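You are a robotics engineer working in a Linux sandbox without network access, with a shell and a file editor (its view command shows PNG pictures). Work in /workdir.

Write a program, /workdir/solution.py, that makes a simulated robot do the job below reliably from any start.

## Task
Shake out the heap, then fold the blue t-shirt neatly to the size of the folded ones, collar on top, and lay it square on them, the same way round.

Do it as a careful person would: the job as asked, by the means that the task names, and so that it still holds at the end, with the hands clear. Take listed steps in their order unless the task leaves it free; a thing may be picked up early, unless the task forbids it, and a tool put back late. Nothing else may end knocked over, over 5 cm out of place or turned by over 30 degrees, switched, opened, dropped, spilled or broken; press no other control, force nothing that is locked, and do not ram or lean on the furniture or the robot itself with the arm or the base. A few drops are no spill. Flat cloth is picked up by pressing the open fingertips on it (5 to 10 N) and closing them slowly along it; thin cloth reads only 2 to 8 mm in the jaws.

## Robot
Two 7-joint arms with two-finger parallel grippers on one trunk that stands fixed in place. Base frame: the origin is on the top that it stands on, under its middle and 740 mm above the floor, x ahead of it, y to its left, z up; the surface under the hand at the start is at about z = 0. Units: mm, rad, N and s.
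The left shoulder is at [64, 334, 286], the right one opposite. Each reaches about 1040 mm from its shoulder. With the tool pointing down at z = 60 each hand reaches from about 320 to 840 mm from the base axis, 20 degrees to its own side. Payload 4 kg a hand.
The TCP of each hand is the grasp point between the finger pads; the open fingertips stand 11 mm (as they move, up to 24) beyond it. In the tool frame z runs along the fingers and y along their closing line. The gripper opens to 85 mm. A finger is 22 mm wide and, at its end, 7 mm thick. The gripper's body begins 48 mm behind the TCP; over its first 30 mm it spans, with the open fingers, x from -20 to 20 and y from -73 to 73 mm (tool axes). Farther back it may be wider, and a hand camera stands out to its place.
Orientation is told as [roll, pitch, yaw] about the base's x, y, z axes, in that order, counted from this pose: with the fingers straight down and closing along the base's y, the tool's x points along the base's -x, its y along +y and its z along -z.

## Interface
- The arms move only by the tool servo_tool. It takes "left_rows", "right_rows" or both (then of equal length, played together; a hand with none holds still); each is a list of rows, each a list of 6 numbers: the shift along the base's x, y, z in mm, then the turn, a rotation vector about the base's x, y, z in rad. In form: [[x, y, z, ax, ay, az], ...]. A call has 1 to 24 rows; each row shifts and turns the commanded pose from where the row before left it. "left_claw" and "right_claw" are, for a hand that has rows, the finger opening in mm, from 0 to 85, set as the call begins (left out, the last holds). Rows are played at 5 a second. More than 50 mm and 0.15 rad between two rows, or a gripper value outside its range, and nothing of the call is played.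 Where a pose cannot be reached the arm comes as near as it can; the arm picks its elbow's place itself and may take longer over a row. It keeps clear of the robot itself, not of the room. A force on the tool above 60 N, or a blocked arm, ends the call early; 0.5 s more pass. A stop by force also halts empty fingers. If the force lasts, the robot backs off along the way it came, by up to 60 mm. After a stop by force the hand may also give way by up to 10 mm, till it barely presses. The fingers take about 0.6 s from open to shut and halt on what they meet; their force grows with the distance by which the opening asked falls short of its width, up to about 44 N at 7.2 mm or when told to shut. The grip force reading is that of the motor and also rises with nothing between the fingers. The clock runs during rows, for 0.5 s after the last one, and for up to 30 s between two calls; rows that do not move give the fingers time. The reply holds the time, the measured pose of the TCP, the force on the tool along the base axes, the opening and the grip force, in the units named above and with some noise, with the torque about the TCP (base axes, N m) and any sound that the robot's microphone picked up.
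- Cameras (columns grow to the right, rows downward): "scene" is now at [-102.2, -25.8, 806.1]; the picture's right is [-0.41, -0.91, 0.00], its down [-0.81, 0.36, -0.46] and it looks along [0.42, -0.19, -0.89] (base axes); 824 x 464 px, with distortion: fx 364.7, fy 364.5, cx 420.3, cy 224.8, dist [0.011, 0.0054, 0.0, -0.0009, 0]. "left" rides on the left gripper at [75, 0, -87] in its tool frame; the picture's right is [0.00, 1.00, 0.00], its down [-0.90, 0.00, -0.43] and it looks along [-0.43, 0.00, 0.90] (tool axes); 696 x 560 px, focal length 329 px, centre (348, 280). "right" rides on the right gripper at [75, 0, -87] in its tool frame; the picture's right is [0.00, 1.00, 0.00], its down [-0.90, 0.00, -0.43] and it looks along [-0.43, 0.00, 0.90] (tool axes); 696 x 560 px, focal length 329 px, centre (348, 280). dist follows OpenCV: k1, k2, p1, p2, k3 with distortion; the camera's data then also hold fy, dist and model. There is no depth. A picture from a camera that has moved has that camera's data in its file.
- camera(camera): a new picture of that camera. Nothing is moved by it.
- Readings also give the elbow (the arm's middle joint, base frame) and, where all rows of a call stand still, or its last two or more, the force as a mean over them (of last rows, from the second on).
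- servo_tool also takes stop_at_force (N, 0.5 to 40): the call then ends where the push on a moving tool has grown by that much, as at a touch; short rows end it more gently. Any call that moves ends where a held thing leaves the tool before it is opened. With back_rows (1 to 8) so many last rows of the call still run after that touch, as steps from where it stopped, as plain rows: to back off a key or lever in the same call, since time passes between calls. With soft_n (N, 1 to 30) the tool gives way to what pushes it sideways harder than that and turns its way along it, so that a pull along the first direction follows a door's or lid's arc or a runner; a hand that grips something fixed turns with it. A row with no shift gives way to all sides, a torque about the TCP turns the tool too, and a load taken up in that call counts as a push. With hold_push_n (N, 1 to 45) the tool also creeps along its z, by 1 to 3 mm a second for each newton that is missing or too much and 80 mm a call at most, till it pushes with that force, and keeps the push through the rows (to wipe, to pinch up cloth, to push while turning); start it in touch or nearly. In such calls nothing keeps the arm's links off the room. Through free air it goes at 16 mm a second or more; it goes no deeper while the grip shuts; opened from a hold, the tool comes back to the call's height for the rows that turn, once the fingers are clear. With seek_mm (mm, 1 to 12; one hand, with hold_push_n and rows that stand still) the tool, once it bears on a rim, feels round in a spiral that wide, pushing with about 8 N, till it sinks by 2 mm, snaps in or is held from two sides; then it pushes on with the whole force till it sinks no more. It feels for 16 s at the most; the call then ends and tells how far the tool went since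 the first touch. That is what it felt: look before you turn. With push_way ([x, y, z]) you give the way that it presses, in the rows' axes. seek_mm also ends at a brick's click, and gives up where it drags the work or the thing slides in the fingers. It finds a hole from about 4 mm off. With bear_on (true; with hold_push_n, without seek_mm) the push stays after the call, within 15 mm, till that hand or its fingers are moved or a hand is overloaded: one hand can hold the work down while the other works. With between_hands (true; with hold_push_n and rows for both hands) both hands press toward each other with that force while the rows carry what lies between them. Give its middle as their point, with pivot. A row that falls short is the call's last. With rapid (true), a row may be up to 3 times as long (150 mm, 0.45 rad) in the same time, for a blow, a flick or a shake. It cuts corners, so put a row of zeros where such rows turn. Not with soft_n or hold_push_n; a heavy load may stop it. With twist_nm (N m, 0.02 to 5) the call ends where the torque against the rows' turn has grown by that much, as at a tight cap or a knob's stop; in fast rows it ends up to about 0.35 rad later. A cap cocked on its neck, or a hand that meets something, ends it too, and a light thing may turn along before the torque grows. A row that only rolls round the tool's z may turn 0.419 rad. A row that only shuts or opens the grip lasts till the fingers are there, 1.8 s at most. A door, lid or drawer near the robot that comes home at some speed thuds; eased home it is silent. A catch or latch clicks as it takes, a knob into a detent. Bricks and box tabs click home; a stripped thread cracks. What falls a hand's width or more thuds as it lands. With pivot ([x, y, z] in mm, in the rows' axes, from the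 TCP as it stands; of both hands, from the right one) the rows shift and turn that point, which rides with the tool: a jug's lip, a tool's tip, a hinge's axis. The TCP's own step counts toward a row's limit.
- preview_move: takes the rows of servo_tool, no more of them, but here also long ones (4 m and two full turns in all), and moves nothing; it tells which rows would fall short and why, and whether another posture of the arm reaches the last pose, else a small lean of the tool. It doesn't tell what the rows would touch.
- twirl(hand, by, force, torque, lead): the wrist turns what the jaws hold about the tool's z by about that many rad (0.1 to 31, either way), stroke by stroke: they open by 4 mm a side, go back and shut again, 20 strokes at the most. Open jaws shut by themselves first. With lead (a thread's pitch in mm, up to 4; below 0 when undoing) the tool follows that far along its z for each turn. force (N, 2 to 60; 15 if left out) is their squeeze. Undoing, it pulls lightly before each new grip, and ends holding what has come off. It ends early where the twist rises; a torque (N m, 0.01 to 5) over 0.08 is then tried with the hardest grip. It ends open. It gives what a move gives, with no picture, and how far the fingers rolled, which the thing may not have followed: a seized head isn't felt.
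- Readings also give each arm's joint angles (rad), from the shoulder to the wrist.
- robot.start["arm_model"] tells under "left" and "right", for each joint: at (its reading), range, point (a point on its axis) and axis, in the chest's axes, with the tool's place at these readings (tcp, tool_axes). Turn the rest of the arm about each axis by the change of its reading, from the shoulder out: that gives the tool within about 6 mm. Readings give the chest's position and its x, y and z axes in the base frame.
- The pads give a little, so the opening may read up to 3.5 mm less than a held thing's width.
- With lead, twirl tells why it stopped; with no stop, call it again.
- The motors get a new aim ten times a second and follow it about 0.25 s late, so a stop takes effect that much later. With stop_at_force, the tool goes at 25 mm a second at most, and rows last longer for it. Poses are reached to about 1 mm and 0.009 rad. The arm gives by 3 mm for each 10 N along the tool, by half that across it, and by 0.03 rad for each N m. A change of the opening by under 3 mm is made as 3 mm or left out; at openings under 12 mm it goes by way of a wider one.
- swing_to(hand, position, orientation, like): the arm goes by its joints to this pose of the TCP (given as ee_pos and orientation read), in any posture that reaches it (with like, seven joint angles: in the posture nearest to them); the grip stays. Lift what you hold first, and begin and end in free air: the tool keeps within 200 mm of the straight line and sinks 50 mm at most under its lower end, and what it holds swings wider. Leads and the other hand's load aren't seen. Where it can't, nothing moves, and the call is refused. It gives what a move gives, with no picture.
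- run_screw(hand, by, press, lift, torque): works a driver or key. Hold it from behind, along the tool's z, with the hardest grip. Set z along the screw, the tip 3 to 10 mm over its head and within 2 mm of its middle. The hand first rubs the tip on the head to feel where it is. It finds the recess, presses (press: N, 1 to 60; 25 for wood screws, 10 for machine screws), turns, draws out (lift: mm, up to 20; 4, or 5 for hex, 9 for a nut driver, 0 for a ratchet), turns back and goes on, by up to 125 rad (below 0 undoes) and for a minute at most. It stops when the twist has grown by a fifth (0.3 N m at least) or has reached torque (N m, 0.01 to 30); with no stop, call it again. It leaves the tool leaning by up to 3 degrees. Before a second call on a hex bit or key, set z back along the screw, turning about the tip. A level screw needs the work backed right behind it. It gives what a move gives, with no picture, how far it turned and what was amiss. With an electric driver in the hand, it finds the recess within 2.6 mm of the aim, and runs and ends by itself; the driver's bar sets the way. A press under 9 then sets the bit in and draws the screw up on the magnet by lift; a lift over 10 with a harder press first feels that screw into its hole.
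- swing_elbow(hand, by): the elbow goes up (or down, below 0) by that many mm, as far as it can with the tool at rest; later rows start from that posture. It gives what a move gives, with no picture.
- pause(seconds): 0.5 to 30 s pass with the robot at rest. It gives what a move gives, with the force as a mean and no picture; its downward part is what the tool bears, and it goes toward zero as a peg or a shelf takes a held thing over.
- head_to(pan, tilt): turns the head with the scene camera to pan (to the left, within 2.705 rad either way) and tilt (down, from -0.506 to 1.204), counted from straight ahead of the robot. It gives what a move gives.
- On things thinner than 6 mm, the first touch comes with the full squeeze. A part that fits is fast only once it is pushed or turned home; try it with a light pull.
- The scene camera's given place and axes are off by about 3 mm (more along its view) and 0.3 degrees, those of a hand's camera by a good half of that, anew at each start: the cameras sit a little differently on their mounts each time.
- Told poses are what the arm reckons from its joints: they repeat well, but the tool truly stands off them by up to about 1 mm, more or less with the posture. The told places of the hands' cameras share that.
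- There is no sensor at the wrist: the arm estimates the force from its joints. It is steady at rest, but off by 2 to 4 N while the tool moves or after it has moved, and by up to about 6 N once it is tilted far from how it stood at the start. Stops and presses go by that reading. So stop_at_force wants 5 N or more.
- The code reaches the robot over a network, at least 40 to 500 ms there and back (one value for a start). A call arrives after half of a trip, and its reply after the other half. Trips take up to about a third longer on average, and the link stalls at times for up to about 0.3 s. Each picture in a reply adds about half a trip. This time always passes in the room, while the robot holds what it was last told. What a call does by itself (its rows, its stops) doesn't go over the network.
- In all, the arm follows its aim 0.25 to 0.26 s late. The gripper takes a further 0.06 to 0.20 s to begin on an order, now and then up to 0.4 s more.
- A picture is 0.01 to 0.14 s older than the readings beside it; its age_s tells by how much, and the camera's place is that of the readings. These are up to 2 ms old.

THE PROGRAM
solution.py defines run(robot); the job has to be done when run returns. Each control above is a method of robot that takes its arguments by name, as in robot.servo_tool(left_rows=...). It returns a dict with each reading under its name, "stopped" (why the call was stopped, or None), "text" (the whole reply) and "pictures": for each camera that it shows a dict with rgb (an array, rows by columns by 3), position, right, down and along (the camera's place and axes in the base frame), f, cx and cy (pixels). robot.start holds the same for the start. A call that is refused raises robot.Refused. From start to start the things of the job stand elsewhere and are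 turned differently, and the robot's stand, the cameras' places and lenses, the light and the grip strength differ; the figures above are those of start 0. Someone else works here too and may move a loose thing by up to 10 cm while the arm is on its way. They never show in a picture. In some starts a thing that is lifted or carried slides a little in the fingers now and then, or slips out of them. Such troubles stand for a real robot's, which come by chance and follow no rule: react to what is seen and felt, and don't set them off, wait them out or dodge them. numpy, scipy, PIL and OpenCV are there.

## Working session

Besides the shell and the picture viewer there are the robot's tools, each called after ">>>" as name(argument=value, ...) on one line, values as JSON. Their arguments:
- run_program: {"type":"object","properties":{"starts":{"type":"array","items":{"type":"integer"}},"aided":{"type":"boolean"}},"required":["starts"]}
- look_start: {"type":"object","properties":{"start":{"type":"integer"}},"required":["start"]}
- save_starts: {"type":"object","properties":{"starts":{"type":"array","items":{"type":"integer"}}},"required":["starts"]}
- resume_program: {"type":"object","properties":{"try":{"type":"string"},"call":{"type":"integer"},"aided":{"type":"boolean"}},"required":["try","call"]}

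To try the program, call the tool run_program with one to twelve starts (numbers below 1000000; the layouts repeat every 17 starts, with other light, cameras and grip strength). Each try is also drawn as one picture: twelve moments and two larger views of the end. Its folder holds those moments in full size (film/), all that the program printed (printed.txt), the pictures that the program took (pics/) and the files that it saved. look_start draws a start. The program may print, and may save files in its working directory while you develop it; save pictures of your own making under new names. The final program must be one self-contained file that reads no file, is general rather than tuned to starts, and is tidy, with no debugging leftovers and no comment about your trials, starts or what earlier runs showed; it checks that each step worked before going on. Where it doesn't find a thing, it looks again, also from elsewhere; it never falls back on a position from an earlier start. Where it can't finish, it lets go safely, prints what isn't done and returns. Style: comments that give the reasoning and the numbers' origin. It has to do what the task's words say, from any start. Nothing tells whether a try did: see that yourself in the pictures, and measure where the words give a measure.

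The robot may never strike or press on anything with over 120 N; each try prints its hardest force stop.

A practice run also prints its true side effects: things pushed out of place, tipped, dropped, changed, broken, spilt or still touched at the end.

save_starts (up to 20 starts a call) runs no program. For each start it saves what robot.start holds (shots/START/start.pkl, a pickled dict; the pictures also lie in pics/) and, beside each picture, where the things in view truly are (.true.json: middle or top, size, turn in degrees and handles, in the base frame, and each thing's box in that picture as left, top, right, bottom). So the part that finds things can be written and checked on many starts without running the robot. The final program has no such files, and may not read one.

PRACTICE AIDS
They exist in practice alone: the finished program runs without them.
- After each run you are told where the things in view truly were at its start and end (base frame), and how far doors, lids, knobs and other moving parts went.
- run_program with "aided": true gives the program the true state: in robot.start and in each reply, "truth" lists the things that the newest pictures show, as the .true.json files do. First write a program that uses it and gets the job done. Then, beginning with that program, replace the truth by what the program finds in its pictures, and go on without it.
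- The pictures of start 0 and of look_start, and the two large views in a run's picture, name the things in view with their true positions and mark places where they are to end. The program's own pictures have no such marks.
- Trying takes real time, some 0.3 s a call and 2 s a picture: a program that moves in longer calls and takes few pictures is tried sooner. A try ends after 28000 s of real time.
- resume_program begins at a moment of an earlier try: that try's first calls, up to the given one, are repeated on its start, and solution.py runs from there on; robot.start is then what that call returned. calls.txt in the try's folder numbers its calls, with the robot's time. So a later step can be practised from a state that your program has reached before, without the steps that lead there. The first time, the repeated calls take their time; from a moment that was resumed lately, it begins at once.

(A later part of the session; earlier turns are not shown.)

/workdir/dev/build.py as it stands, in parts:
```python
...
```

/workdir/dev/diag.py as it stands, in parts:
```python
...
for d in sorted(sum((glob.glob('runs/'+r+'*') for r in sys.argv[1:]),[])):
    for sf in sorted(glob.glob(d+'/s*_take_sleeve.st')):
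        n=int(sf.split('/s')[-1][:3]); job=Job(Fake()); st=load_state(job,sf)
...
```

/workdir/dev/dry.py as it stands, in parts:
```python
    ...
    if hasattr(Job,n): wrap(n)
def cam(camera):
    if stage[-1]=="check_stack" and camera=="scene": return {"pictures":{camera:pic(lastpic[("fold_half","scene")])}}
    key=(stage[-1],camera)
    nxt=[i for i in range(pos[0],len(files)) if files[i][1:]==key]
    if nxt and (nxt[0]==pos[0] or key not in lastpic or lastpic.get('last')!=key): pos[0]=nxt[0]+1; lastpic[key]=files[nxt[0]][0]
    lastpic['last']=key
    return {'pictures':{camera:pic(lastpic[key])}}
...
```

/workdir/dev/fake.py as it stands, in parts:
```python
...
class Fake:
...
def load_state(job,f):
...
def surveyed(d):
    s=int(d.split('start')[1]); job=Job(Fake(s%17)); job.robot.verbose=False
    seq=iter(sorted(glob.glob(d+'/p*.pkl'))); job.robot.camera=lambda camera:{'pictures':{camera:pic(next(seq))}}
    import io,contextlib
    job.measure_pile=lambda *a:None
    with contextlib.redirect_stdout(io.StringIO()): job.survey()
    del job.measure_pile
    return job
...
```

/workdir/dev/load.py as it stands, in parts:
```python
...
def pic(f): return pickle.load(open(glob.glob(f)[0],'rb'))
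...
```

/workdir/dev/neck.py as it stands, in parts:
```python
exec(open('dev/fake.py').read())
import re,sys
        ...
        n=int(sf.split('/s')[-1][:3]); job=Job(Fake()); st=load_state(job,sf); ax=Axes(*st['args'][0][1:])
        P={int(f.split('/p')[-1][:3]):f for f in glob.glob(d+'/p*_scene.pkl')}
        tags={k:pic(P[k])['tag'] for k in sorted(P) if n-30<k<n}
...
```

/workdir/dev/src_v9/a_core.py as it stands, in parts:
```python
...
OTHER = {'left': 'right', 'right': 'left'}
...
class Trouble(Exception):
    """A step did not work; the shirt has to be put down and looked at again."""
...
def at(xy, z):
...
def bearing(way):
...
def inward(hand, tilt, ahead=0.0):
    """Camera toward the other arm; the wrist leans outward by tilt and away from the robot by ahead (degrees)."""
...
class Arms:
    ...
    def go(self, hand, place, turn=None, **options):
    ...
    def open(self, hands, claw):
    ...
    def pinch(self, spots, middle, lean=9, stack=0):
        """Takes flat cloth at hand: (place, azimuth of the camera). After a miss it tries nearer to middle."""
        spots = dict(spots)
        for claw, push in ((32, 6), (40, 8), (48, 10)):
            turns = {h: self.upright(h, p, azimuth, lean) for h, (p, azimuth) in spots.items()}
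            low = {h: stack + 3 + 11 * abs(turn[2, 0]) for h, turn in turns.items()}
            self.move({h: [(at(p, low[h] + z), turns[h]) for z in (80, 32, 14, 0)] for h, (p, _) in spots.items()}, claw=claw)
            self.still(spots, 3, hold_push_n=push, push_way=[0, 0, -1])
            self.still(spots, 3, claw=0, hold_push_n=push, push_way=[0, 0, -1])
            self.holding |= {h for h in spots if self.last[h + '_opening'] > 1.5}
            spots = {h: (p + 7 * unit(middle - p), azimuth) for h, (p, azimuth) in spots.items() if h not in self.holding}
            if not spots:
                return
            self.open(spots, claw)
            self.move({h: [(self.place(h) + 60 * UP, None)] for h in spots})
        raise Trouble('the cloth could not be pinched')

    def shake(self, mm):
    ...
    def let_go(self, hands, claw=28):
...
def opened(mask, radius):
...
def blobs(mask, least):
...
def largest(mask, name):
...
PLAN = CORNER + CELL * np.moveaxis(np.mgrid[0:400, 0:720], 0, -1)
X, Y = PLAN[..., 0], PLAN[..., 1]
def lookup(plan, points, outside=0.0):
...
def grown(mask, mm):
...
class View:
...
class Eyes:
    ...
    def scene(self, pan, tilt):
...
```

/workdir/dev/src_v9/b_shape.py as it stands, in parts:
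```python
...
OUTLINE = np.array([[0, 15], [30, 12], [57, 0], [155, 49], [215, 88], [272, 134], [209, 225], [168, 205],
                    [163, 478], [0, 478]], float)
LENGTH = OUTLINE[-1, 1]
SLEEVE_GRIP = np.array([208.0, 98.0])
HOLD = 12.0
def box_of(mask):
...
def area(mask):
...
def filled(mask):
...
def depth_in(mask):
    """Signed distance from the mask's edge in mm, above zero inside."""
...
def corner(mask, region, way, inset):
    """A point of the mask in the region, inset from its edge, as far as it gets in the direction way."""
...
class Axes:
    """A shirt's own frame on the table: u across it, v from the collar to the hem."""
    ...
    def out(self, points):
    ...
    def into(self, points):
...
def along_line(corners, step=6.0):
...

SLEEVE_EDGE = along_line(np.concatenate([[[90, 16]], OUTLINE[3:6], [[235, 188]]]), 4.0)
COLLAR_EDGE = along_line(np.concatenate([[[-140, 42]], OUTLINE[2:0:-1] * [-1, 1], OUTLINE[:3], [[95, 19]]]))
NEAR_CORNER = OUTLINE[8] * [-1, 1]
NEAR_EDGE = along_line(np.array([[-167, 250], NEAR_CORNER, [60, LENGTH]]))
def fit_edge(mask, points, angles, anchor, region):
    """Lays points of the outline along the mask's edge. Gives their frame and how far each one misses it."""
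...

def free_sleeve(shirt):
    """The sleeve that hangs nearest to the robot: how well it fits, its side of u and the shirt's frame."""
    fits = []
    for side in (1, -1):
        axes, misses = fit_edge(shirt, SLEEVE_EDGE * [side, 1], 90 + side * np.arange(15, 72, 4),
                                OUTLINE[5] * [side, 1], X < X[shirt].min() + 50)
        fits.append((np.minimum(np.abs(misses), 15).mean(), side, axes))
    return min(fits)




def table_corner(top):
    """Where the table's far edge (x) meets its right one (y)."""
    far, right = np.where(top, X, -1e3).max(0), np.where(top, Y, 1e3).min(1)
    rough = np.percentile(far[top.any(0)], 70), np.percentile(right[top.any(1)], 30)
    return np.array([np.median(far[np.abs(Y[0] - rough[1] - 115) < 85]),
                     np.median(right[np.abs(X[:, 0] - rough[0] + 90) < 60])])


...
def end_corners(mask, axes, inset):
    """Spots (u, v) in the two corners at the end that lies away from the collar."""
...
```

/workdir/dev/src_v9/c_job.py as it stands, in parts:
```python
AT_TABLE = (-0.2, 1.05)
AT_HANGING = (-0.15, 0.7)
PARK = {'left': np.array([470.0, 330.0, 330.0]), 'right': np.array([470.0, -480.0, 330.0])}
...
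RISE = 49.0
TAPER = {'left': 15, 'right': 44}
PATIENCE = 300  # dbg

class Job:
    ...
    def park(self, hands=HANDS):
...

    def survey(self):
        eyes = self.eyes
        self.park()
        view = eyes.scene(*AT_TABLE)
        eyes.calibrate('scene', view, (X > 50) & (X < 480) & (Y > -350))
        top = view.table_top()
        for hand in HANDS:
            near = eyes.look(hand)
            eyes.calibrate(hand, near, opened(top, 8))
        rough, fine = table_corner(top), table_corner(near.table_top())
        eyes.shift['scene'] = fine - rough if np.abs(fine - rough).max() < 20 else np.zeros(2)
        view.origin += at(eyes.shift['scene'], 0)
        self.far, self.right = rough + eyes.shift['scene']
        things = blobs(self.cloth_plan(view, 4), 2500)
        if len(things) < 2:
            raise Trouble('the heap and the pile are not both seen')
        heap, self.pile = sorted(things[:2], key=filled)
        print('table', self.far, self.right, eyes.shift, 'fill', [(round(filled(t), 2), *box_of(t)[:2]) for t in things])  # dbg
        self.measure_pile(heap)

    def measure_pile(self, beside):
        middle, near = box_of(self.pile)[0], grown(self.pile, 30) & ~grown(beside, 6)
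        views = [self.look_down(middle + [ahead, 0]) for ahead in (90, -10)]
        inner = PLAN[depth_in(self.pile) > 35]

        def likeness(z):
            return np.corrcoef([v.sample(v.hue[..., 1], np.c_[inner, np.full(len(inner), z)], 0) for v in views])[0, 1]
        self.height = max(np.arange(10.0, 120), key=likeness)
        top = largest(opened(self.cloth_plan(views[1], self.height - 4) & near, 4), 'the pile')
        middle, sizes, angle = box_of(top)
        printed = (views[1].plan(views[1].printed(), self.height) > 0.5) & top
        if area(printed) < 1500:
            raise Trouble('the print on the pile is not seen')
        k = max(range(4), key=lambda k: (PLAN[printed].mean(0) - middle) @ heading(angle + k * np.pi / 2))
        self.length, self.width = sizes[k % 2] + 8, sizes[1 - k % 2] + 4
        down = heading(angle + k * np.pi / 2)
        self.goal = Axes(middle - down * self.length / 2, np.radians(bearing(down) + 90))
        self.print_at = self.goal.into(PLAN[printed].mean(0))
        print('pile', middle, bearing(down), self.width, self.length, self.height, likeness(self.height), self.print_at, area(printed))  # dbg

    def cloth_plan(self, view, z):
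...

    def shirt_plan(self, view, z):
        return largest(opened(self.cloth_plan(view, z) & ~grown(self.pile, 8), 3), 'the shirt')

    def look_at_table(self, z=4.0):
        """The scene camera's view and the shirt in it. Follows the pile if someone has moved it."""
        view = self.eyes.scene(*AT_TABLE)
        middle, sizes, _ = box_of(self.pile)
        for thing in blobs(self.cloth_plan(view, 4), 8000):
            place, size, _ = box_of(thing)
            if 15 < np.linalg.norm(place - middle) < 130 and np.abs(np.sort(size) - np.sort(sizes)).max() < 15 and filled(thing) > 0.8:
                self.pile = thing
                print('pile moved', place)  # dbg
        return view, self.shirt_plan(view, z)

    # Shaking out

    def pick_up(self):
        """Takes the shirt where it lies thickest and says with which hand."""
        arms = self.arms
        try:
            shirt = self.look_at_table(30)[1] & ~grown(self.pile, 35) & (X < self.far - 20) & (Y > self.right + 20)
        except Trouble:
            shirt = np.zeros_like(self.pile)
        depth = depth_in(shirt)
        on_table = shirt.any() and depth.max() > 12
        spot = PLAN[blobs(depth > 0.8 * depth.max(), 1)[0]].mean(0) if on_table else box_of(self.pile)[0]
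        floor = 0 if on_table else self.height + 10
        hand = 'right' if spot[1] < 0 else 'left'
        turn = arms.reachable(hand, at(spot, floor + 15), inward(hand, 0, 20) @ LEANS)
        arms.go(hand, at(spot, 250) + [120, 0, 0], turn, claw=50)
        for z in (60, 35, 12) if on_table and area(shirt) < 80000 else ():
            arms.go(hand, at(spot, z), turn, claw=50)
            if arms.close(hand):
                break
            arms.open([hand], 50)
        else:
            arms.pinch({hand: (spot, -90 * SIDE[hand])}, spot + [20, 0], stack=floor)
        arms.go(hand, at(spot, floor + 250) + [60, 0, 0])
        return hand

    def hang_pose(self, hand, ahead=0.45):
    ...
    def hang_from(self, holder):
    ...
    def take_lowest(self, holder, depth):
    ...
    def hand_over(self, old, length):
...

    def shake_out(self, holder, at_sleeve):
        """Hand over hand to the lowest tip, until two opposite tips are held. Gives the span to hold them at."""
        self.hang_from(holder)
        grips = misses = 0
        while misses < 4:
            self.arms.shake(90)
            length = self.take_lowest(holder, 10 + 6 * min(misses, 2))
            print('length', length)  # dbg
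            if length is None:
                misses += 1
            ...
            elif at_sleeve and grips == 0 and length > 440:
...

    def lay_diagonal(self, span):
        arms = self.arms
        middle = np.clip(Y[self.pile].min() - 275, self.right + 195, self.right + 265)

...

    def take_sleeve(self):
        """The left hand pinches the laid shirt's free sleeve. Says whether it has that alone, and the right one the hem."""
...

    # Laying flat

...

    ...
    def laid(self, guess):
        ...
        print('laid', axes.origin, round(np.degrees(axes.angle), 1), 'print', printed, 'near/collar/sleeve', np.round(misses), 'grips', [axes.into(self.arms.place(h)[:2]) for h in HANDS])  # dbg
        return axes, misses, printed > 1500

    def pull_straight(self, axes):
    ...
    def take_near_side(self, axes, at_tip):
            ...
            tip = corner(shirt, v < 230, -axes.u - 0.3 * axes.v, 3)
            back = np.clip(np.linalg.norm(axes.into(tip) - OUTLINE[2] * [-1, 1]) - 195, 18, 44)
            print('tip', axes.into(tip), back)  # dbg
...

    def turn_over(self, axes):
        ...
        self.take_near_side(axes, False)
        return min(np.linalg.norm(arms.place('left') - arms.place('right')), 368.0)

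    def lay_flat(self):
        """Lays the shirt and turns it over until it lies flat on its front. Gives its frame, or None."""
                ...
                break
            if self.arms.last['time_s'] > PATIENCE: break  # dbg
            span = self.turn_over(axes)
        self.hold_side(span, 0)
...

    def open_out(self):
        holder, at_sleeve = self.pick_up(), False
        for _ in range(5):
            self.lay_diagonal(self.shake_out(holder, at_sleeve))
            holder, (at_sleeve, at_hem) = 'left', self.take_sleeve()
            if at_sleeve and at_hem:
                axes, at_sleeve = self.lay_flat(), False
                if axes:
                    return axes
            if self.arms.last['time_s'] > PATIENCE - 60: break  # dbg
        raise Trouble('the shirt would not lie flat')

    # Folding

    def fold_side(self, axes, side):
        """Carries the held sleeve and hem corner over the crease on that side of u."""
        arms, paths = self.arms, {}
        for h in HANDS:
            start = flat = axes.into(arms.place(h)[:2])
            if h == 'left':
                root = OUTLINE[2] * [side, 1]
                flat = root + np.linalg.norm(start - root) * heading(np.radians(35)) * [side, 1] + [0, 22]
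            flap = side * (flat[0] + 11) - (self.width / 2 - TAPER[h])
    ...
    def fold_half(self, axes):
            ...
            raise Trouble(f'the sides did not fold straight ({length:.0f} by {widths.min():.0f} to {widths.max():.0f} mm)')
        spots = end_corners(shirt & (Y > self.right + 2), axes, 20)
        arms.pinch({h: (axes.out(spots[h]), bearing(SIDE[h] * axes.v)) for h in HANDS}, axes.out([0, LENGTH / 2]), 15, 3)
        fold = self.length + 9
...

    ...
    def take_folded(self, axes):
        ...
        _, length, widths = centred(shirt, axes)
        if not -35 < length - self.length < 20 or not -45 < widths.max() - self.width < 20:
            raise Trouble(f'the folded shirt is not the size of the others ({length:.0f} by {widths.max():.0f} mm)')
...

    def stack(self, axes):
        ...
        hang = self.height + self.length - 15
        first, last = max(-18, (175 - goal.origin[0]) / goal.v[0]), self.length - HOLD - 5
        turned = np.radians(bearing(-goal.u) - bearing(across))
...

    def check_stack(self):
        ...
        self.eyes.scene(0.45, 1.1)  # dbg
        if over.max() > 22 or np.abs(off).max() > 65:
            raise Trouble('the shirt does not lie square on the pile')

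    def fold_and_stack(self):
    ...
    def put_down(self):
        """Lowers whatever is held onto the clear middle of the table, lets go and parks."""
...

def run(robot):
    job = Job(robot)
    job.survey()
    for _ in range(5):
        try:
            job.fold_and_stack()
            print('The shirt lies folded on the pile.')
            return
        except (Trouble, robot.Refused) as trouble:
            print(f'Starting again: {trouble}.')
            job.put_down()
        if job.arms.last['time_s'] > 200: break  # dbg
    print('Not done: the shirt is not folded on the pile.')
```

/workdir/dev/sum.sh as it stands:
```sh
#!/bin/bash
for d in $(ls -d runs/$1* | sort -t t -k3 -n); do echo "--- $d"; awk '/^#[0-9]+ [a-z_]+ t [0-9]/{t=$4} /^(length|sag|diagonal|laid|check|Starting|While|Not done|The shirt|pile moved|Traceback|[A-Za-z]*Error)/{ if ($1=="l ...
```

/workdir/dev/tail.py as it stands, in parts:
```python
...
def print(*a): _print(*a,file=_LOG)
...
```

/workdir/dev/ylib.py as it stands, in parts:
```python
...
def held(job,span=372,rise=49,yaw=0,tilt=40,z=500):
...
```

```bash
cd /workdir && python3 - <<'E'
import re
def sub(f,a,b):
    s=open(f).read(); assert s.count(a)==1,(f,a,s.count(a)); open(f,'w').write(s.replace(a,b))
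B='src/b_shape.py'; C='src/c_job.py'; A='src/a_core.py'
s=open(B).read()
i=s.index('def free_sleeve'); j=s.index('def table_corner')
s=s[:i]+'''def free_sleeve(shirt):
    """The frame of a shirt that lies along its diagonal with a sleeve toward the robot, else None."""
    axes, misses = fit_edge(shirt, SLEEVE_EDGE, np.arange(19, 76, 4), OUTLINE[5] * NEAR, X < X[shirt].min() + 50)
    print('diagonal', np.minimum(np.abs(misses), 15).mean(), axes.origin, np.degrees(axes.angle), area(shirt))  # dbg
    return axes if np.minimum(np.abs(misses), 15).mean() < 2.6 and 20 < np.degrees(axes.angle) < 65 else None


def neck_offset(mask, axes):
    """How far along u the collar lies off the frame's middle line."""
    shifts = np.moveaxis(np.mgrid[-50:51:2, -24:25:2], 0, -1).reshape(-1, 2)
    misses = np.abs(lookup(depth_in(mask), axes.out(shifts[:, None] + NECK_EDGE), -99))
    return shifts[np.minimum(misses, 10).mean(1).argmin(), 0]


'''+s[j:]
s=s.replace("SLEEVE_EDGE = along_line(np.concatenate([[[90, 16]], OUTLINE[3:6], [[235, 188]]]), 4.0)",
"NEAR = np.array([-1, 1])\nSLEEVE_EDGE = along_line(np.concatenate([[[90, 16]], OUTLINE[3:6], [[235, 188]]]), 4.0) * NEAR\nNECK_EDGE = along_line(np.concatenate([[[-80, 12]], OUTLINE[2:0:-1] * NEAR, OUTLINE[:3], [[80, 12]]]), 3.0)")
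s=s.replace("OUTLINE[2:0:-1] * [-1, 1]","OUTLINE[2:0:-1] * NEAR").replace("OUTLINE[8] * [-1, 1]","OUTLINE[8] * NEAR")
open(B,'w').write(s)

sub(C,"AT_TABLE = (-0.2, 1.05)\n","AT_TABLE = [(-0.2, 1.05), (0.15, 1.0), (-0.5, 1.1)]\n")
sub(C,"TAPER = {'left': 15, 'right': 44}\nPATIENCE = 300  # dbg","TAPER = {'left': 12, 'right': 38}\nPATIENCE = 2000\nPATIENCE = 520  # dbg")
sub(C,'''    def survey(self):
        eyes = self.eyes
        self.park()
        view = eyes.scene(*AT_TABLE)
''','''    def survey(self):
        self.park()
        for head in AT_TABLE:
            try:
                return self.measure_table(self.eyes.scene(*head))
            except Trouble as trouble:
                print(f'Looking again from elsewhere: {trouble}.')
                self.eyes.shift.clear()
                self.park()
        raise Trouble('the heap and the pile were not found')

    def measure_table(self, view):
        eyes = self.eyes
''')
sub(C,"        self.print_at = self.goal.into(PLAN[printed].mean(0))\n","        self.print_at, self.print_area = self.goal.into(PLAN[printed].mean(0)), area(printed)\n")
s=open(C).read()
i=s.index('    def shirt_plan'); j=s.index('    # Shaking out')
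s=s[:i]+'''    def shirt_plan(self, view, z):
        return largest(opened(self.cloth_plan(view, z) & ~grown(self.pile, 8), 3), 'the shirt')

    def follow_pile(self, view):
        """Takes over the pile's new place if someone has moved it."""
        middle, sizes, _ = box_of(self.pile)
        for thing in blobs(self.cloth_plan(view, 4), 8000):
            place, size, _ = box_of(thing)
            alike = np.abs(np.sort(size) - np.sort(sizes)).max() < 15 and filled(thing) > 0.8
            if alike and 15 < np.linalg.norm(place - middle) < 130:
                self.pile = thing
                print('pile moved', place)  # dbg

    def look_at_table(self, z=4.0):
        """The scene camera's view and the shirt's plan in it."""
        for head in AT_TABLE:
            view = self.eyes.scene(*head)
            self.follow_pile(view)
            try:
                return view, self.shirt_plan(view, z)
            except Trouble:
                continue
        raise Trouble('the shirt is not seen on the table')

'''+s[j:]
i=s.index('    def shake_out'); j=s.index('    def lay_diagonal')
s=s[:i]+'''    def shake_out(self, holder, at_tip):
        """Hand over hand to the lowest tip, until two opposite tips are held. Gives their distance."""
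        self.hang_from(holder)
        grips, misses = int(at_tip), 0
        while misses < 4:
            self.arms.shake(90)
            length = self.take_lowest(holder, 10 + 6 * min(misses, 2))
            print('length', length)  # dbg
            if length is None:
                misses += 1
                self.arms.go(holder, *self.hang_pose(holder, (0.45, 1.4, 0.0)[misses % 3]))
            elif (grips >= 1 and length > 440) or (grips >= 2 and length > 400) or grips >= 4:
                return length
            else:
                self.hand_over(holder, length)
                holder, grips, misses = OTHER[holder], grips + 1, 0
        raise Trouble('the hanging shirt could not be gripped')

'''+s[j:]
s=s.replace('''    def lay_diagonal(self, span):
        arms = self.arms
''','''    def lay_diagonal(self, length):
        arms, span = self.arms, np.clip(length - 22, 220, 505)
''')
i=s.index('    def take_sleeve'); j=s.index('    # Laying flat')
s=s[:i]+'''    def change_ends(self, shirt):
        """The right hand lets go of its end of the diagonal and takes the other one."""
        arms = self.arms
        spot = corner(shirt, (X < self.far - 25) & ~grown(self.pile, 30), [0.3, 1], HOLD)
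        arms.let_go(['right'], 50)
        arms.pinch({'right': (spot, 90)}, PLAN[shirt].mean(0), lean=15)
        arms.go('right', at(spot, 130))

    def take_sleeve(self, axes):
        """The left hand pinches the free sleeve. Says whether it has caught nothing else."""
        arms, spot = self.arms, axes.out(SLEEVE_GRIP * NEAR)
        arms.pinch({'left': (spot, bearing(axes.v))}, axes.out([0, LENGTH / 2]), lean=21)
        arms.go('left', at(spot, 130))
        return arms.last['left_opening'] < 3.95

'''+s[j:]
s=s.replace('''        return axes, misses, printed > 1500
''','''        neck = neck_offset(shirt, axes)
        print('neck', neck)  # dbg
        return Axes(axes.out([neck, 0]), axes.angle - neck / LENGTH), misses, printed > 1500
''')
s=s.replace("OUTLINE[2] * [-1, 1]","OUTLINE[2] * NEAR")
s=s.replace("return min(np.linalg.norm(arms.place('left') - arms.place('right')), 368.0)","return np.clip(np.linalg.norm(arms.place('left') - arms.place('right')), 300, 368)")
s=s.replace("            if self.arms.last['time_s'] > PATIENCE: break  # dbg\n","")
i=s.index('    def open_out'); j=s.index('    # Folding')
s=s[:i]+'''    def open_out(self):
        holder, at_tip = self.pick_up(), False
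        for _ in range(6):
            self.lay_diagonal(self.shake_out(holder, at_tip))
            shirt = self.look_at_table()[1]
            axes = free_sleeve(shirt)
            if axes is None:
                self.change_ends(shirt)
                holder, at_tip = 'right', True
            else:
                holder, at_tip = 'left', self.take_sleeve(axes)
                axes = self.lay_flat() if at_tip else None
            if axes is not None:
                return axes
            if self.out_of_time():
                break
        raise Trouble('the shirt would not lie flat')

    def out_of_time(self):
        return self.arms.last['time_s'] > PATIENCE

'''+s[j:]
s=s.replace('''        spots = end_corners(shirt & (Y > self.right + 2), axes, 20)
''','''        print('neck', neck_offset(shirt, axes))  # dbg
        if abs(neck_offset(shirt, axes)) > 24:
            raise Trouble('the collar is not in the middle')
        spots = end_corners(shirt & (Y > self.right + 2), axes, 20)
''')
s=s.replace("if not -35 < length - self.length < 20 or not -45 < widths.max() - self.width < 20:","if not -28 < length - self.length < 16 or not -34 < widths.max() - self.width < 14:")
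s=s.replace("first, last = max(-18, (175 - goal.origin[0]) / goal.v[0]), self.length - HOLD - 5","first, last = max(-12, 175 - goal.origin[0]), self.length - HOLD + 1")
s=s.replace('''        if over.max() > 22 or np.abs(off).max() > 65:
            raise Trouble('the shirt does not lie square on the pile')
''','''        if (over > [21, 21, 18, 26]).any():
            raise Trouble('the shirt overhangs the pile')
        if (np.abs(off) > [24, 42]).any() or area(printed) < 0.75 * self.print_area:
            raise Trouble('the shirt does not lie smooth and square on the pile')
''')
s=s.replace("floor = 0 if on_table else self.height + 10","floor = 0 if on_table else self.height + 25")
i=s.index('def run(robot)')
s=s[:i]+'''def run(robot):
    job = Job(robot)
    try:
        job.survey()
    except (Trouble, robot.Refused) as trouble:
        print(f'Not done: {trouble}; the heap has not been touched.')
        return
    for _ in range(8):
        try:
            job.fold_and_stack()
            print('The shirt lies folded on the pile.')
            h = job.pick_up(); job.arms.go(h, *job.hang_pose(h)); job.eyes.scene(*AT_TABLE[0]); print('picked from pile', job.arms.last[h + '_opening']); job.put_down()  # dbg
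            return
        except (Trouble, robot.Refused) as trouble:
            print(f'Starting again: {trouble}.')
            job.put_down()
        if job.out_of_time():
            break
    print('Not done: the shirt does not lie neatly folded on the pile.')
'''
open(C,'w').write(s)
sub(A,'''        spots = dict(spots)
''','''        places = [p for p, _ in spots.values()]
        if len(places) == 2 and np.linalg.norm(places[0] - places[1]) < 100:
            raise Trouble('the hands would come too near each other')
''')
E
sed -i 's/ take_sleeve / take_sleeve change_ends open_out /' dev/stages.txt
grep -n "AT_TABLE" dev/*.py src/*.py | cut -c1-120; sed -i 's/job.measure_pile=lambda \*a:None/job.measure_pile=lambda *a:None/' dev/fake.py
cat > /tmp/t1.py <<'E'
exec(open('dev/fake.py').read())
import sys
for d in sorted(glob.glob('runs/037*')):
    for sf in sorted(glob.glob(d+'/s*_take_sleeve.st')):
        n=int(sf.split('/s')[-1][:3]); job=Job(Fake()); st=load_state(job,sf)
        P={int(f.split('/p')[-1][:3]):f for f in glob.glob(d+'/p*_scene.pkl')}
        p=pic(P[min(k for k in P if k>n)]); v=View(p,job.eyes.table_hue['scene'],job.eyes.shift['scene']); m=job.shirt_plan(v,4)
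        ax=free_sleeve(m); print('   ',d[5:],ax is not None)
        if ax is None:
            job.robot.verbose=False; job.park(); job.arms.go('right',[467,-400,20],inward('right',35)); job.robot.verbose=True
            job.change_ends(m); job.hang_from('right')
E
python3 /tmp/t1.py | cut -c1-170 | head -70
```

```text
dev/x1.py:22:    e.scene(*AT_TABLE)
dev/x2.py:11:    e.scene(*AT_TABLE)
dev/x3.py:12:    e.look('left'); e.look('right'); e.scene(*AT_TABLE)
dev/x5.py:8:    e.scene(*AT_TABLE); e.look('left'); e.look('right')
dev/x5.py:14:    e.scene(*AT_TABLE)
dev/x7.py:21:        h=job.pick_up(); job.hang_from(h); job.eyes.scene(*AT_TABLE)
src/c_job.py:1:AT_TABLE = [(-0.2, 1.05), (0.15, 1.0), (-0.5, 1.1)]
src/c_job.py:30:        for head in AT_TABLE:
src/c_job.py:96:        for head in AT_TABLE:
src/c_job.py:511:            h = job.pick_up(); job.arms.go(h, *job.hang_pose(h)); job.eyes.scene(*AT_TABLE[0]); print('
diagonal 1.7453538 [288.7 -14.3] 46.10099695404081 103780.0
    037_start85 True
diagonal 0.7923437 [239.8 -45.7] 52.79126289644116 109848.0
    037_start86 True
diagonal 2.59658 [518.2  58.7] 10.447435561765184 57740.0
    037_start87 False
   r 1 [ 467. -414.   40.] fingers [  0.  57. -82.] q [-0.9  0.9 -0.5  1.7 -0.2  0.9  2.2] sw -21 gap 660 
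   r 4 [ 467. -414.  170.] fingers [  0.  57. -82.] q [-0.9  0.7 -0.5  1.6 -0.3  1.2  2.2] sw -19 gap 660 
   r 15 [464.  81.  29.] fingers [  0.  26. -97.] q [ 0.6  0.9 -0.2  1.6 -0.1  0.6  1. ] sw -10 gap 298 
   r 3 [464.  81.  29.] fingers [  0.  26. -97.] q [ 0.6  0.9 -0.2  1.6 -0.1  0.6  1. ] sw -10 gap 325 
   r 3 [464.  81.  29.] fingers [  0.  26. -97.] q [ 0.6  0.9 -0.2  1.6 -0.1  0.6  1. ] sw -10 gap 325 
   r 3 [464.  81. 153.] fingers [  0.  26. -97.] q [ 0.6  0.7 -0.2  1.5 -0.1  0.8  0.9] sw -8 gap 263 
   l 17 [495. 274. 421.] fingers [ 20. -98.  -5.] q [-1.   0.6 -0.6  1.8 -1.1  1.5  2.2] sw 23 gap 244 
   r 17 [389. -61. 860.] fingers [ 45.  87. -20.] q [-0.1 -0.1 -0.1  0.9 -1.1  1.4  0.7] sw 2 gap 244 
diagonal 4.6239166 [270.1  14.2] 64.81170091586584 90188.0
    037_start87 False
   r 1 [ 467. -414.   40.] fingers [  0.  57. -82.] q [-0.9  0.9 -0.5  1.7 -0.2  0.9  2.2] sw -21 gap 660 
   r 4 [ 467. -414.  170.] fingers [  0.  57. -82.] q [-0.9  0.7 -0.5  1.6 -0.3  1.2  2.2] sw -19 gap 660 
   r 15 [486.  83.  29.] fingers [  0.  26. -97.] q [ 0.5  0.9 -0.2  1.5 -0.1  0.6  1. ] sw -10 gap 298 
   r 3 [486.  83.  29.] fingers [  0.  26. -97.] q [ 0.5  0.9 -0.2  1.5 -0.1  0.6  1. ] sw -10 gap 324 
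   r 3 [486.  83.  29.] fingers [  0.  26. -97.] q [ 0.5  0.9 -0.2  1.5 -0.1  0.6  1. ] sw -10 gap 324 
   r 3 [486.  83. 153.] fingers [  0.  26. -97.] q [ 0.5  0.7 -0.2  1.4 -0.1  0.9  0.9] sw -9 gap 262 
   l 17 [495. 274. 421.] fingers [ 20. -98.  -5.] q [-1.   0.6 -0.6  1.8 -1.1  1.5  2.2] sw 23 gap 241 
   r 17 [389. -61. 860.] fingers [ 45.  87. -20.] q [-0.1 -0.1 -0.1  0.9 -1.1  1.4  0.7] sw 2 gap 241 
diagonal 2.4739206 [509.   61.1] 3.4573166352815954 96368.0
    037_start87 False
   r 1 [ 467. -414.   40.] fingers [  0.  57. -82.] q [-0.9  0.9 -0.5  1.7 -0.2  0.9  2.2] sw -21 gap 660 
   r 4 [ 467. -414.  170.] fingers [  0.  57. -82.] q [-0.9  0.7 -0.5  1.6 -0.3  1.2  2.2] sw -19 gap 660 
   r 15 [491.  82.  29.] fingers [  0.  26. -97.] q [ 0.5  0.9 -0.2  1.5 -0.1  0.6  1. ] sw -10 gap 298 
   r 3 [491.  82.  29.] fingers [  0.  26. -97.] q [ 0.5  0.9 -0.2  1.5 -0.1  0.6  1. ] sw -10 gap 324 
   r 3 [491.  82.  29.] fingers [  0.  26. -97.] q [ 0.5  0.9 -0.2  1.5 -0.1  0.6  1. ] sw -10 gap 324 
   r 3 [491.  82. 153.] fingers [  0.  26. -97.] q [ 0.5  0.7 -0.2  1.4 -0.1  0.9  0.9] sw -9 gap 263 
   l 17 [495. 274. 421.] fingers [ 20. -98.  -5.] q [-1.   0.6 -0.6  1.8 -1.1  1.5  2.2] sw 23 gap 242 
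   r 17 [389. -61. 860.] fingers [ 45.  87. -20.] q [-0.1 -0.1 -0.1  0.9 -1.1  1.4  0.7] sw 2 gap 242 
diagonal 0.82125586 [271.5   3.1] 47.21511005466775 91888.0
    037_start88 True
diagonal 4.5794363 [220.1 -26.6] 73.22069978838486 96216.0
    037_start89 False
   r 1 [ 467. -414.   40.] fingers [  0.  57. -82.] q [-0.9  0.9 -0.5  1.7 -0.2  0.9  2.2] sw -21 gap 660 
   r 4 [ 467. -414.  170.] fingers [  0.  57. -82.] q [-0.9  0.7 -0.5  1.6 -0.3  1.2  2.2] sw -19 gap 660 
   r 16 [475.  94.  29.] fingers [  0.  26. -97.] q [ 0.6  0.9 -0.2  1.5 -0.1  0.6  0.9] sw -10 gap 287 
   r 3 [475.  94.  29.] fingers [  0.  26. -97.] q [ 0.6  0.9 -0.2  1.5 -0.1  0.6  0.9] sw -10 gap 313 
   r 3 [475.  94.  29.] fingers [  0.  26. -97.] q [ 0.6  0.9 -0.2  1.5 -0.1  0.6  0.9] sw -10 gap 313 
   r 3 [475.  94. 153.] fingers [  0.  26. -97.] q [ 0.6  0.7 -0.2  1.4 -0.1  0.9  0.9] sw -8 gap 255 
   l 17 [495. 274. 421.] fingers [ 20. -98.  -5.] q [-1.   0.6 -0.6  1.8 -1.1  1.5  2.2] sw 23 gap 233 
   r 17 [389. -61. 860.] fingers [ 45.  87. -20.] q [-0.1 -0.1 -0.1  0.9 -1.1  1.4  0.7] sw 2 gap 233 
diagonal 9.986376 [447.9 140.9] 26.77235521733207 71592.0
    037_start89 False
   r 1 [ 467. -414.   40.] fingers [  0.  57. -82.] q [-0.9  0.9 -0.5  1.7 -0.2  0.9  2.2] sw -21 gap 660 
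   r 4 [ 467. -414.  170.] fingers [  0.  57. -82.] q [-0.9  0.7 -0.5  1.6 -0.3  1.2  2.2] sw -19 gap 660 
   r 15 [486.  64.  29.] fingers [  0.  26. -97.] q [ 0.5  0.9 -0.2  1.5 -0.1  0.6  1. ] sw -10 gap 308 
   r 3 [486.  64.  29.] fingers [  0.  26. -97.] q [ 0.5  0.9 -0.2  1.5 -0.1  0.6  1. ] sw -10 gap 341 
   r 3 [486.  64.  29.] fingers [  0.  26. -97.] q [ 0.5  0.9 -0.2  1.5 -0.1  0.6  1. ] sw -10 gap 341 
   r 3 [486.  64. 153.] fingers [  0.  26. -97.] q [ 0.5  0.7 -0.2  1.4 -0.1  0.9  1. ] sw -9 gap 274 
   l 17 [495. 274. 421.] fingers [ 20. -98.  -5.] q [-1.   0.6 -0.6  1.8 -1.1  1.5  2.2] sw 23 gap 255 
   r 17 [389. -61. 860.] fingers [ 45.  87. -20.] q [-0.2 -0.1 -0.1  0.9 -1.1  1.4  0.7] sw 2 gap 255 
diagonal 9.018664 [514.7 122.6] 21.94496972250227 61740.0
    037_start89 False
   r 1 [ 467. -414.   40.] fingers [  0.  57. -82.] q [-0.9  0.9 -0.5  1.7 -0.2  0.9  2.2] sw -21 gap 660 
   r 4 [ 467. -414.  170.] fingers [  0.  57. -82.] q [-0.9  0.7 -0.5  1.6 -0.3  1.2  2.2] sw -19 gap 660 
   r 15 [499.  70.  29.] fingers [  0.  26. -97.] q [ 0.5  0.9 -0.2  1.5 -0.1  0.6  1. ] sw -10 gap 306 
   r 3 [499.  70.  29.] fingers [  0.  26. -97.] q [ 0.5  0.9 -0.2  1.5 -0.1  0.6  1. ] sw -10 gap 336 
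   r 3 [499.  70.  29.] fingers [  0.  26. -97.] q [ 0.5  0.9 -0.2  1.5 -0.1  0.6  1. ] sw -10 gap 336 
   r 3 [499.  70. 153.] fingers [  0.  26. -97.] q [ 0.5  0.7 -0.2  1.4 -0.1  0.9  1. ] sw -9 gap 271 
   l 17 [495. 274. 421.] fingers [ 20. -98.  -5.] q [-1.   0.6 -0.6  1.8 -1.1  1.5  2.2] sw 23 gap 251 
   r 17 [389. -61. 860.] fingers [ 45.  87. -20.] q [-0.2 -0.1 -0.1  0.9 -1.1  1.4  0.7] sw 3 gap 251 
diagonal 1.4905707 [294.5 -30.6] 51.428708825743506 99168.0
    037_start90 True
diagonal 0.9875416 [276.   5.] 42.37547561181328 121036.0
    037_start90 True
```

```bash
cd /workdir && sed -i 's/^def cam(camera):/def cam(camera):\n    if stage[-1]=="open_out": stage.append("take_sleeve"); x=cam(camera); stage.pop(); return x\n    if stage[-1] in("","pick_up") and camera=="scene" and pos[0]>20: return {"pictures":{camera:pic(files[-1][0])}}/' dev/dry.py && (timeout 280 python3 dev/dry.py 037_start90 2>&1 | cut -c1-200 | tail -42); (timeout 280 python3 dev/dry.py 037_start85 2>&1 | cut -c1-200 | tail -32)
```

```text
   near [-58. -61. -64. -67. -70. -71. -74. -75. -76. -77. -78. -81. -82. -81. -82. -81. -78. -77. -74. -69. -64. -61.] 
   far  [100. 130. 133. 132. 129. 130. 127. 124. 117. 108. 105. 100.  95.  92.  87.  84.  79.  74.  69.  68.  67.  65.]
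neck -32
Starting again: the collar is not in the middle.
tip [369. -77. 346.] 339.9790898696614 spread [44. 60.  9.] 298
tip [369. -77. 346.] 339.9790898696614 spread [44. 60.  9.] 298
length 501.70841484226565
tip [ 371. -108.  587.] 579.9849750684674 spread [36. 44.  9.] 217
tip [ 371. -108.  587.] 579.9849750684674 spread [36. 44.  9.] 217
length 261.7084148422657
   r 2 [ 368. -231.  619.] fingers [ 35.  85. -40.] q [-1.4 -0.1 -0.6  1.6 -1.3  2.   1.6] sw 10 gap 347 LIMIT [6] e 0.00
tip [369. -77. 346.] 339.9468765260908 spread [44. 60.  9.] 295
tip [369. -77. 346.] 339.9468765260908 spread [44. 60.  9.] 295
length 501.70841484226565
diagonal 1.4905707 [294.5 -30.6] 51.428708825743506 99168.0
sag 20.0 350.0
sag 20.0 355.2857142857143
sag 19.0 360.53742317192257
sag 19.0 360.53742317192257
laid [408.4  75.2] 0.1 print 0.0 near/collar/sleeve [7. 9. 7.] grips [array([204.4,  82.6]), array([154.5, 443. ])]
neck -26
tip [-211.5  147.7] 18.7339216352334
near {'left': array([-196.3,  133.2]), 'right': array([-151.4,  446.6])}
sag 19.0 316.6204328958747
sag 19.0 316.6204328958747
   r 24 [ 498. -331.   91.] fingers [  8.  31. -95.] q [-0.6  0.7 -0.6  1.9  0.1  0.6  1.7] sw -22 gap 156 LIMIT [6] e 0.00
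laid [408.4  75.2] 0.1 print 0.0 near/collar/sleeve [7. 9. 7.] grips [array([204.3,  82.6]), array([154.6, 399.1])]
neck -26
laid [423.6  76.6] -0.3 print 0.0 near/collar/sleeve [7. 9. 1.] grips [array([225. ,  95.4]), array([159.5, 409.1])]
neck -26
fold 1 left [245.4 108.9] [-56.6 146.8]
fold 1 right [163.  418.6] [-36.3 418.6]
near {'left': array([-212.9,  149.4]), 'right': array([-163.6,  448.4])}
fold -1 left [-212.9  149.4] [ 11.2 145.8]
fold -1 right [-163.6  448.4] [ -7.  448.4]
outline v 10.0 490.0 
   near [-58. -61. -64. -67. -70. -71. -74. -75. -76. -77. -78. -81. -82. -81. -82. -81. -78. -77. -74. -69. -64. -61.] 
   far  [100. 130. 133. 132. 129. 130. 127. 124. 117. 108. 105. 100.  95.  92.  87.  84.  79.  74.  69.  68.  67.  65.]
neck -32
Starting again: the collar is not in the middle.
Not done: the shirt does not lie neatly folded on the pile.
632.9999999999998
tip [-236.   150.3] 38.75869452574062
near {'left': array([-202.7,  130.1]), 'right': array([-139.4,  459.1])}
sag 18.0 335.01269975801654
sag 18.0 335.01269975801654
laid [418.5 104. ] -0.3 print 0.0 near/collar/sleeve [ 9. 11.  0.] grips [array([192.9, 106. ]), array([145.5, 441.3])]
neck -6
laid [417.3 105.4] 0.4 print 0.0 near/collar/sleeve [ 8. 11.  0.] grips [array([200.5, 111.1]), array([146.7, 445.5])]
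neck -2
fold 1 left [202.  111.9] [-29.  127.1]
fold 1 right [146.9 446.1] [-20.8 446.1]
   r 9 [ 278. -373.   29.] fingers [ -1.  54. -84.] q [-0.8  0.7  0.   2.3 -0.7  0.6  3.1] sw -0 gap 244 LIMIT [7] e 0.00
   r 3 [ 278. -373.   29.] fingers [ -1.  54. -84.] q [-0.8  0.7  0.   2.3 -0.7  0.6  3.1] sw -0 gap 273 LIMIT [7] e 0.00
   r 3 [ 278. -373.   29.] fingers [ -1.  54. -84.] q [-0.8  0.7  0.   2.3 -0.7  0.6  3.1] sw -0 gap 273 LIMIT [7] e 0.00
near {'left': array([-239.4,  132.1]), 'right': array([-142.6,  464.3])}
fold -1 left [-239.4  132.1] [ 19.4 151.2]
fold -1 right [-142.6  464.3] [-27.5 464.3]
outline v 9.0 487.0 
   near [ -90.  -94.  -98.  -98. -101. -101. -101. -103. -103. -104. -102. -100.  -98.  -96.  -95.  -93.  -89.  -87.  -85.  -82.  -80.  -76.] 
   far  [92. 90. 90. 90. 91. 93. 93. 95. 95. 94. 92. 90. 86. 82. 77. 79. 81. 79. 79. 80. 80. 76.]
neck 0
corners {'left': array([-56.4, 461.7]), 'right': array([ 63.6, 449.6])}
outline v -12.0 222.0 
   near [-73. -75. -79. -81. -86. -88. -88. -89. -91. -93.] 
   far  [ 99. 101. 101. 103. 102. 102. 102. 101. 101. 101.]
pile [382.7 306.8] 8.13010311126709 215.84921264648438 241.06239318847656 31.0 0.9991118811818868 [ -7.5 154.7] 8840.0
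corners {'left': array([-62.9, 201.5]), 'right': array([ 73.3, 207.8])}
   l 22 [250. 368. 291.] fingers [-36. -51. -78.] q [ 0.4  0.4  1.3  1.9 -0.3  1.8  2.3] sw -27 gap 93 LIMIT [] e 0.00
   r 22 [274. 211. 290.] fingers [-52.  38. -76.] q [ 0.6  0.8 -0.6  1.2 -0.3  1.3  0.7] sw -26 gap 93 LIMIT [] e 0.00
check over [-1.4  0.3 -0.3  9.9] print off [ -8.1 -28. ] 8484.0
The shirt lies folded on the pile.
picked from pile 3
224.80000000000004
```

```bash
cd /workdir && sed -i 's/(length|sag|diagonal|laid|check|/(length|sag|diagonal|laid|neck|picked|Looking|check|/' dev/sum.sh && python3 dev/build.py && cp -r src dev/src_v10
```

```text
built
```

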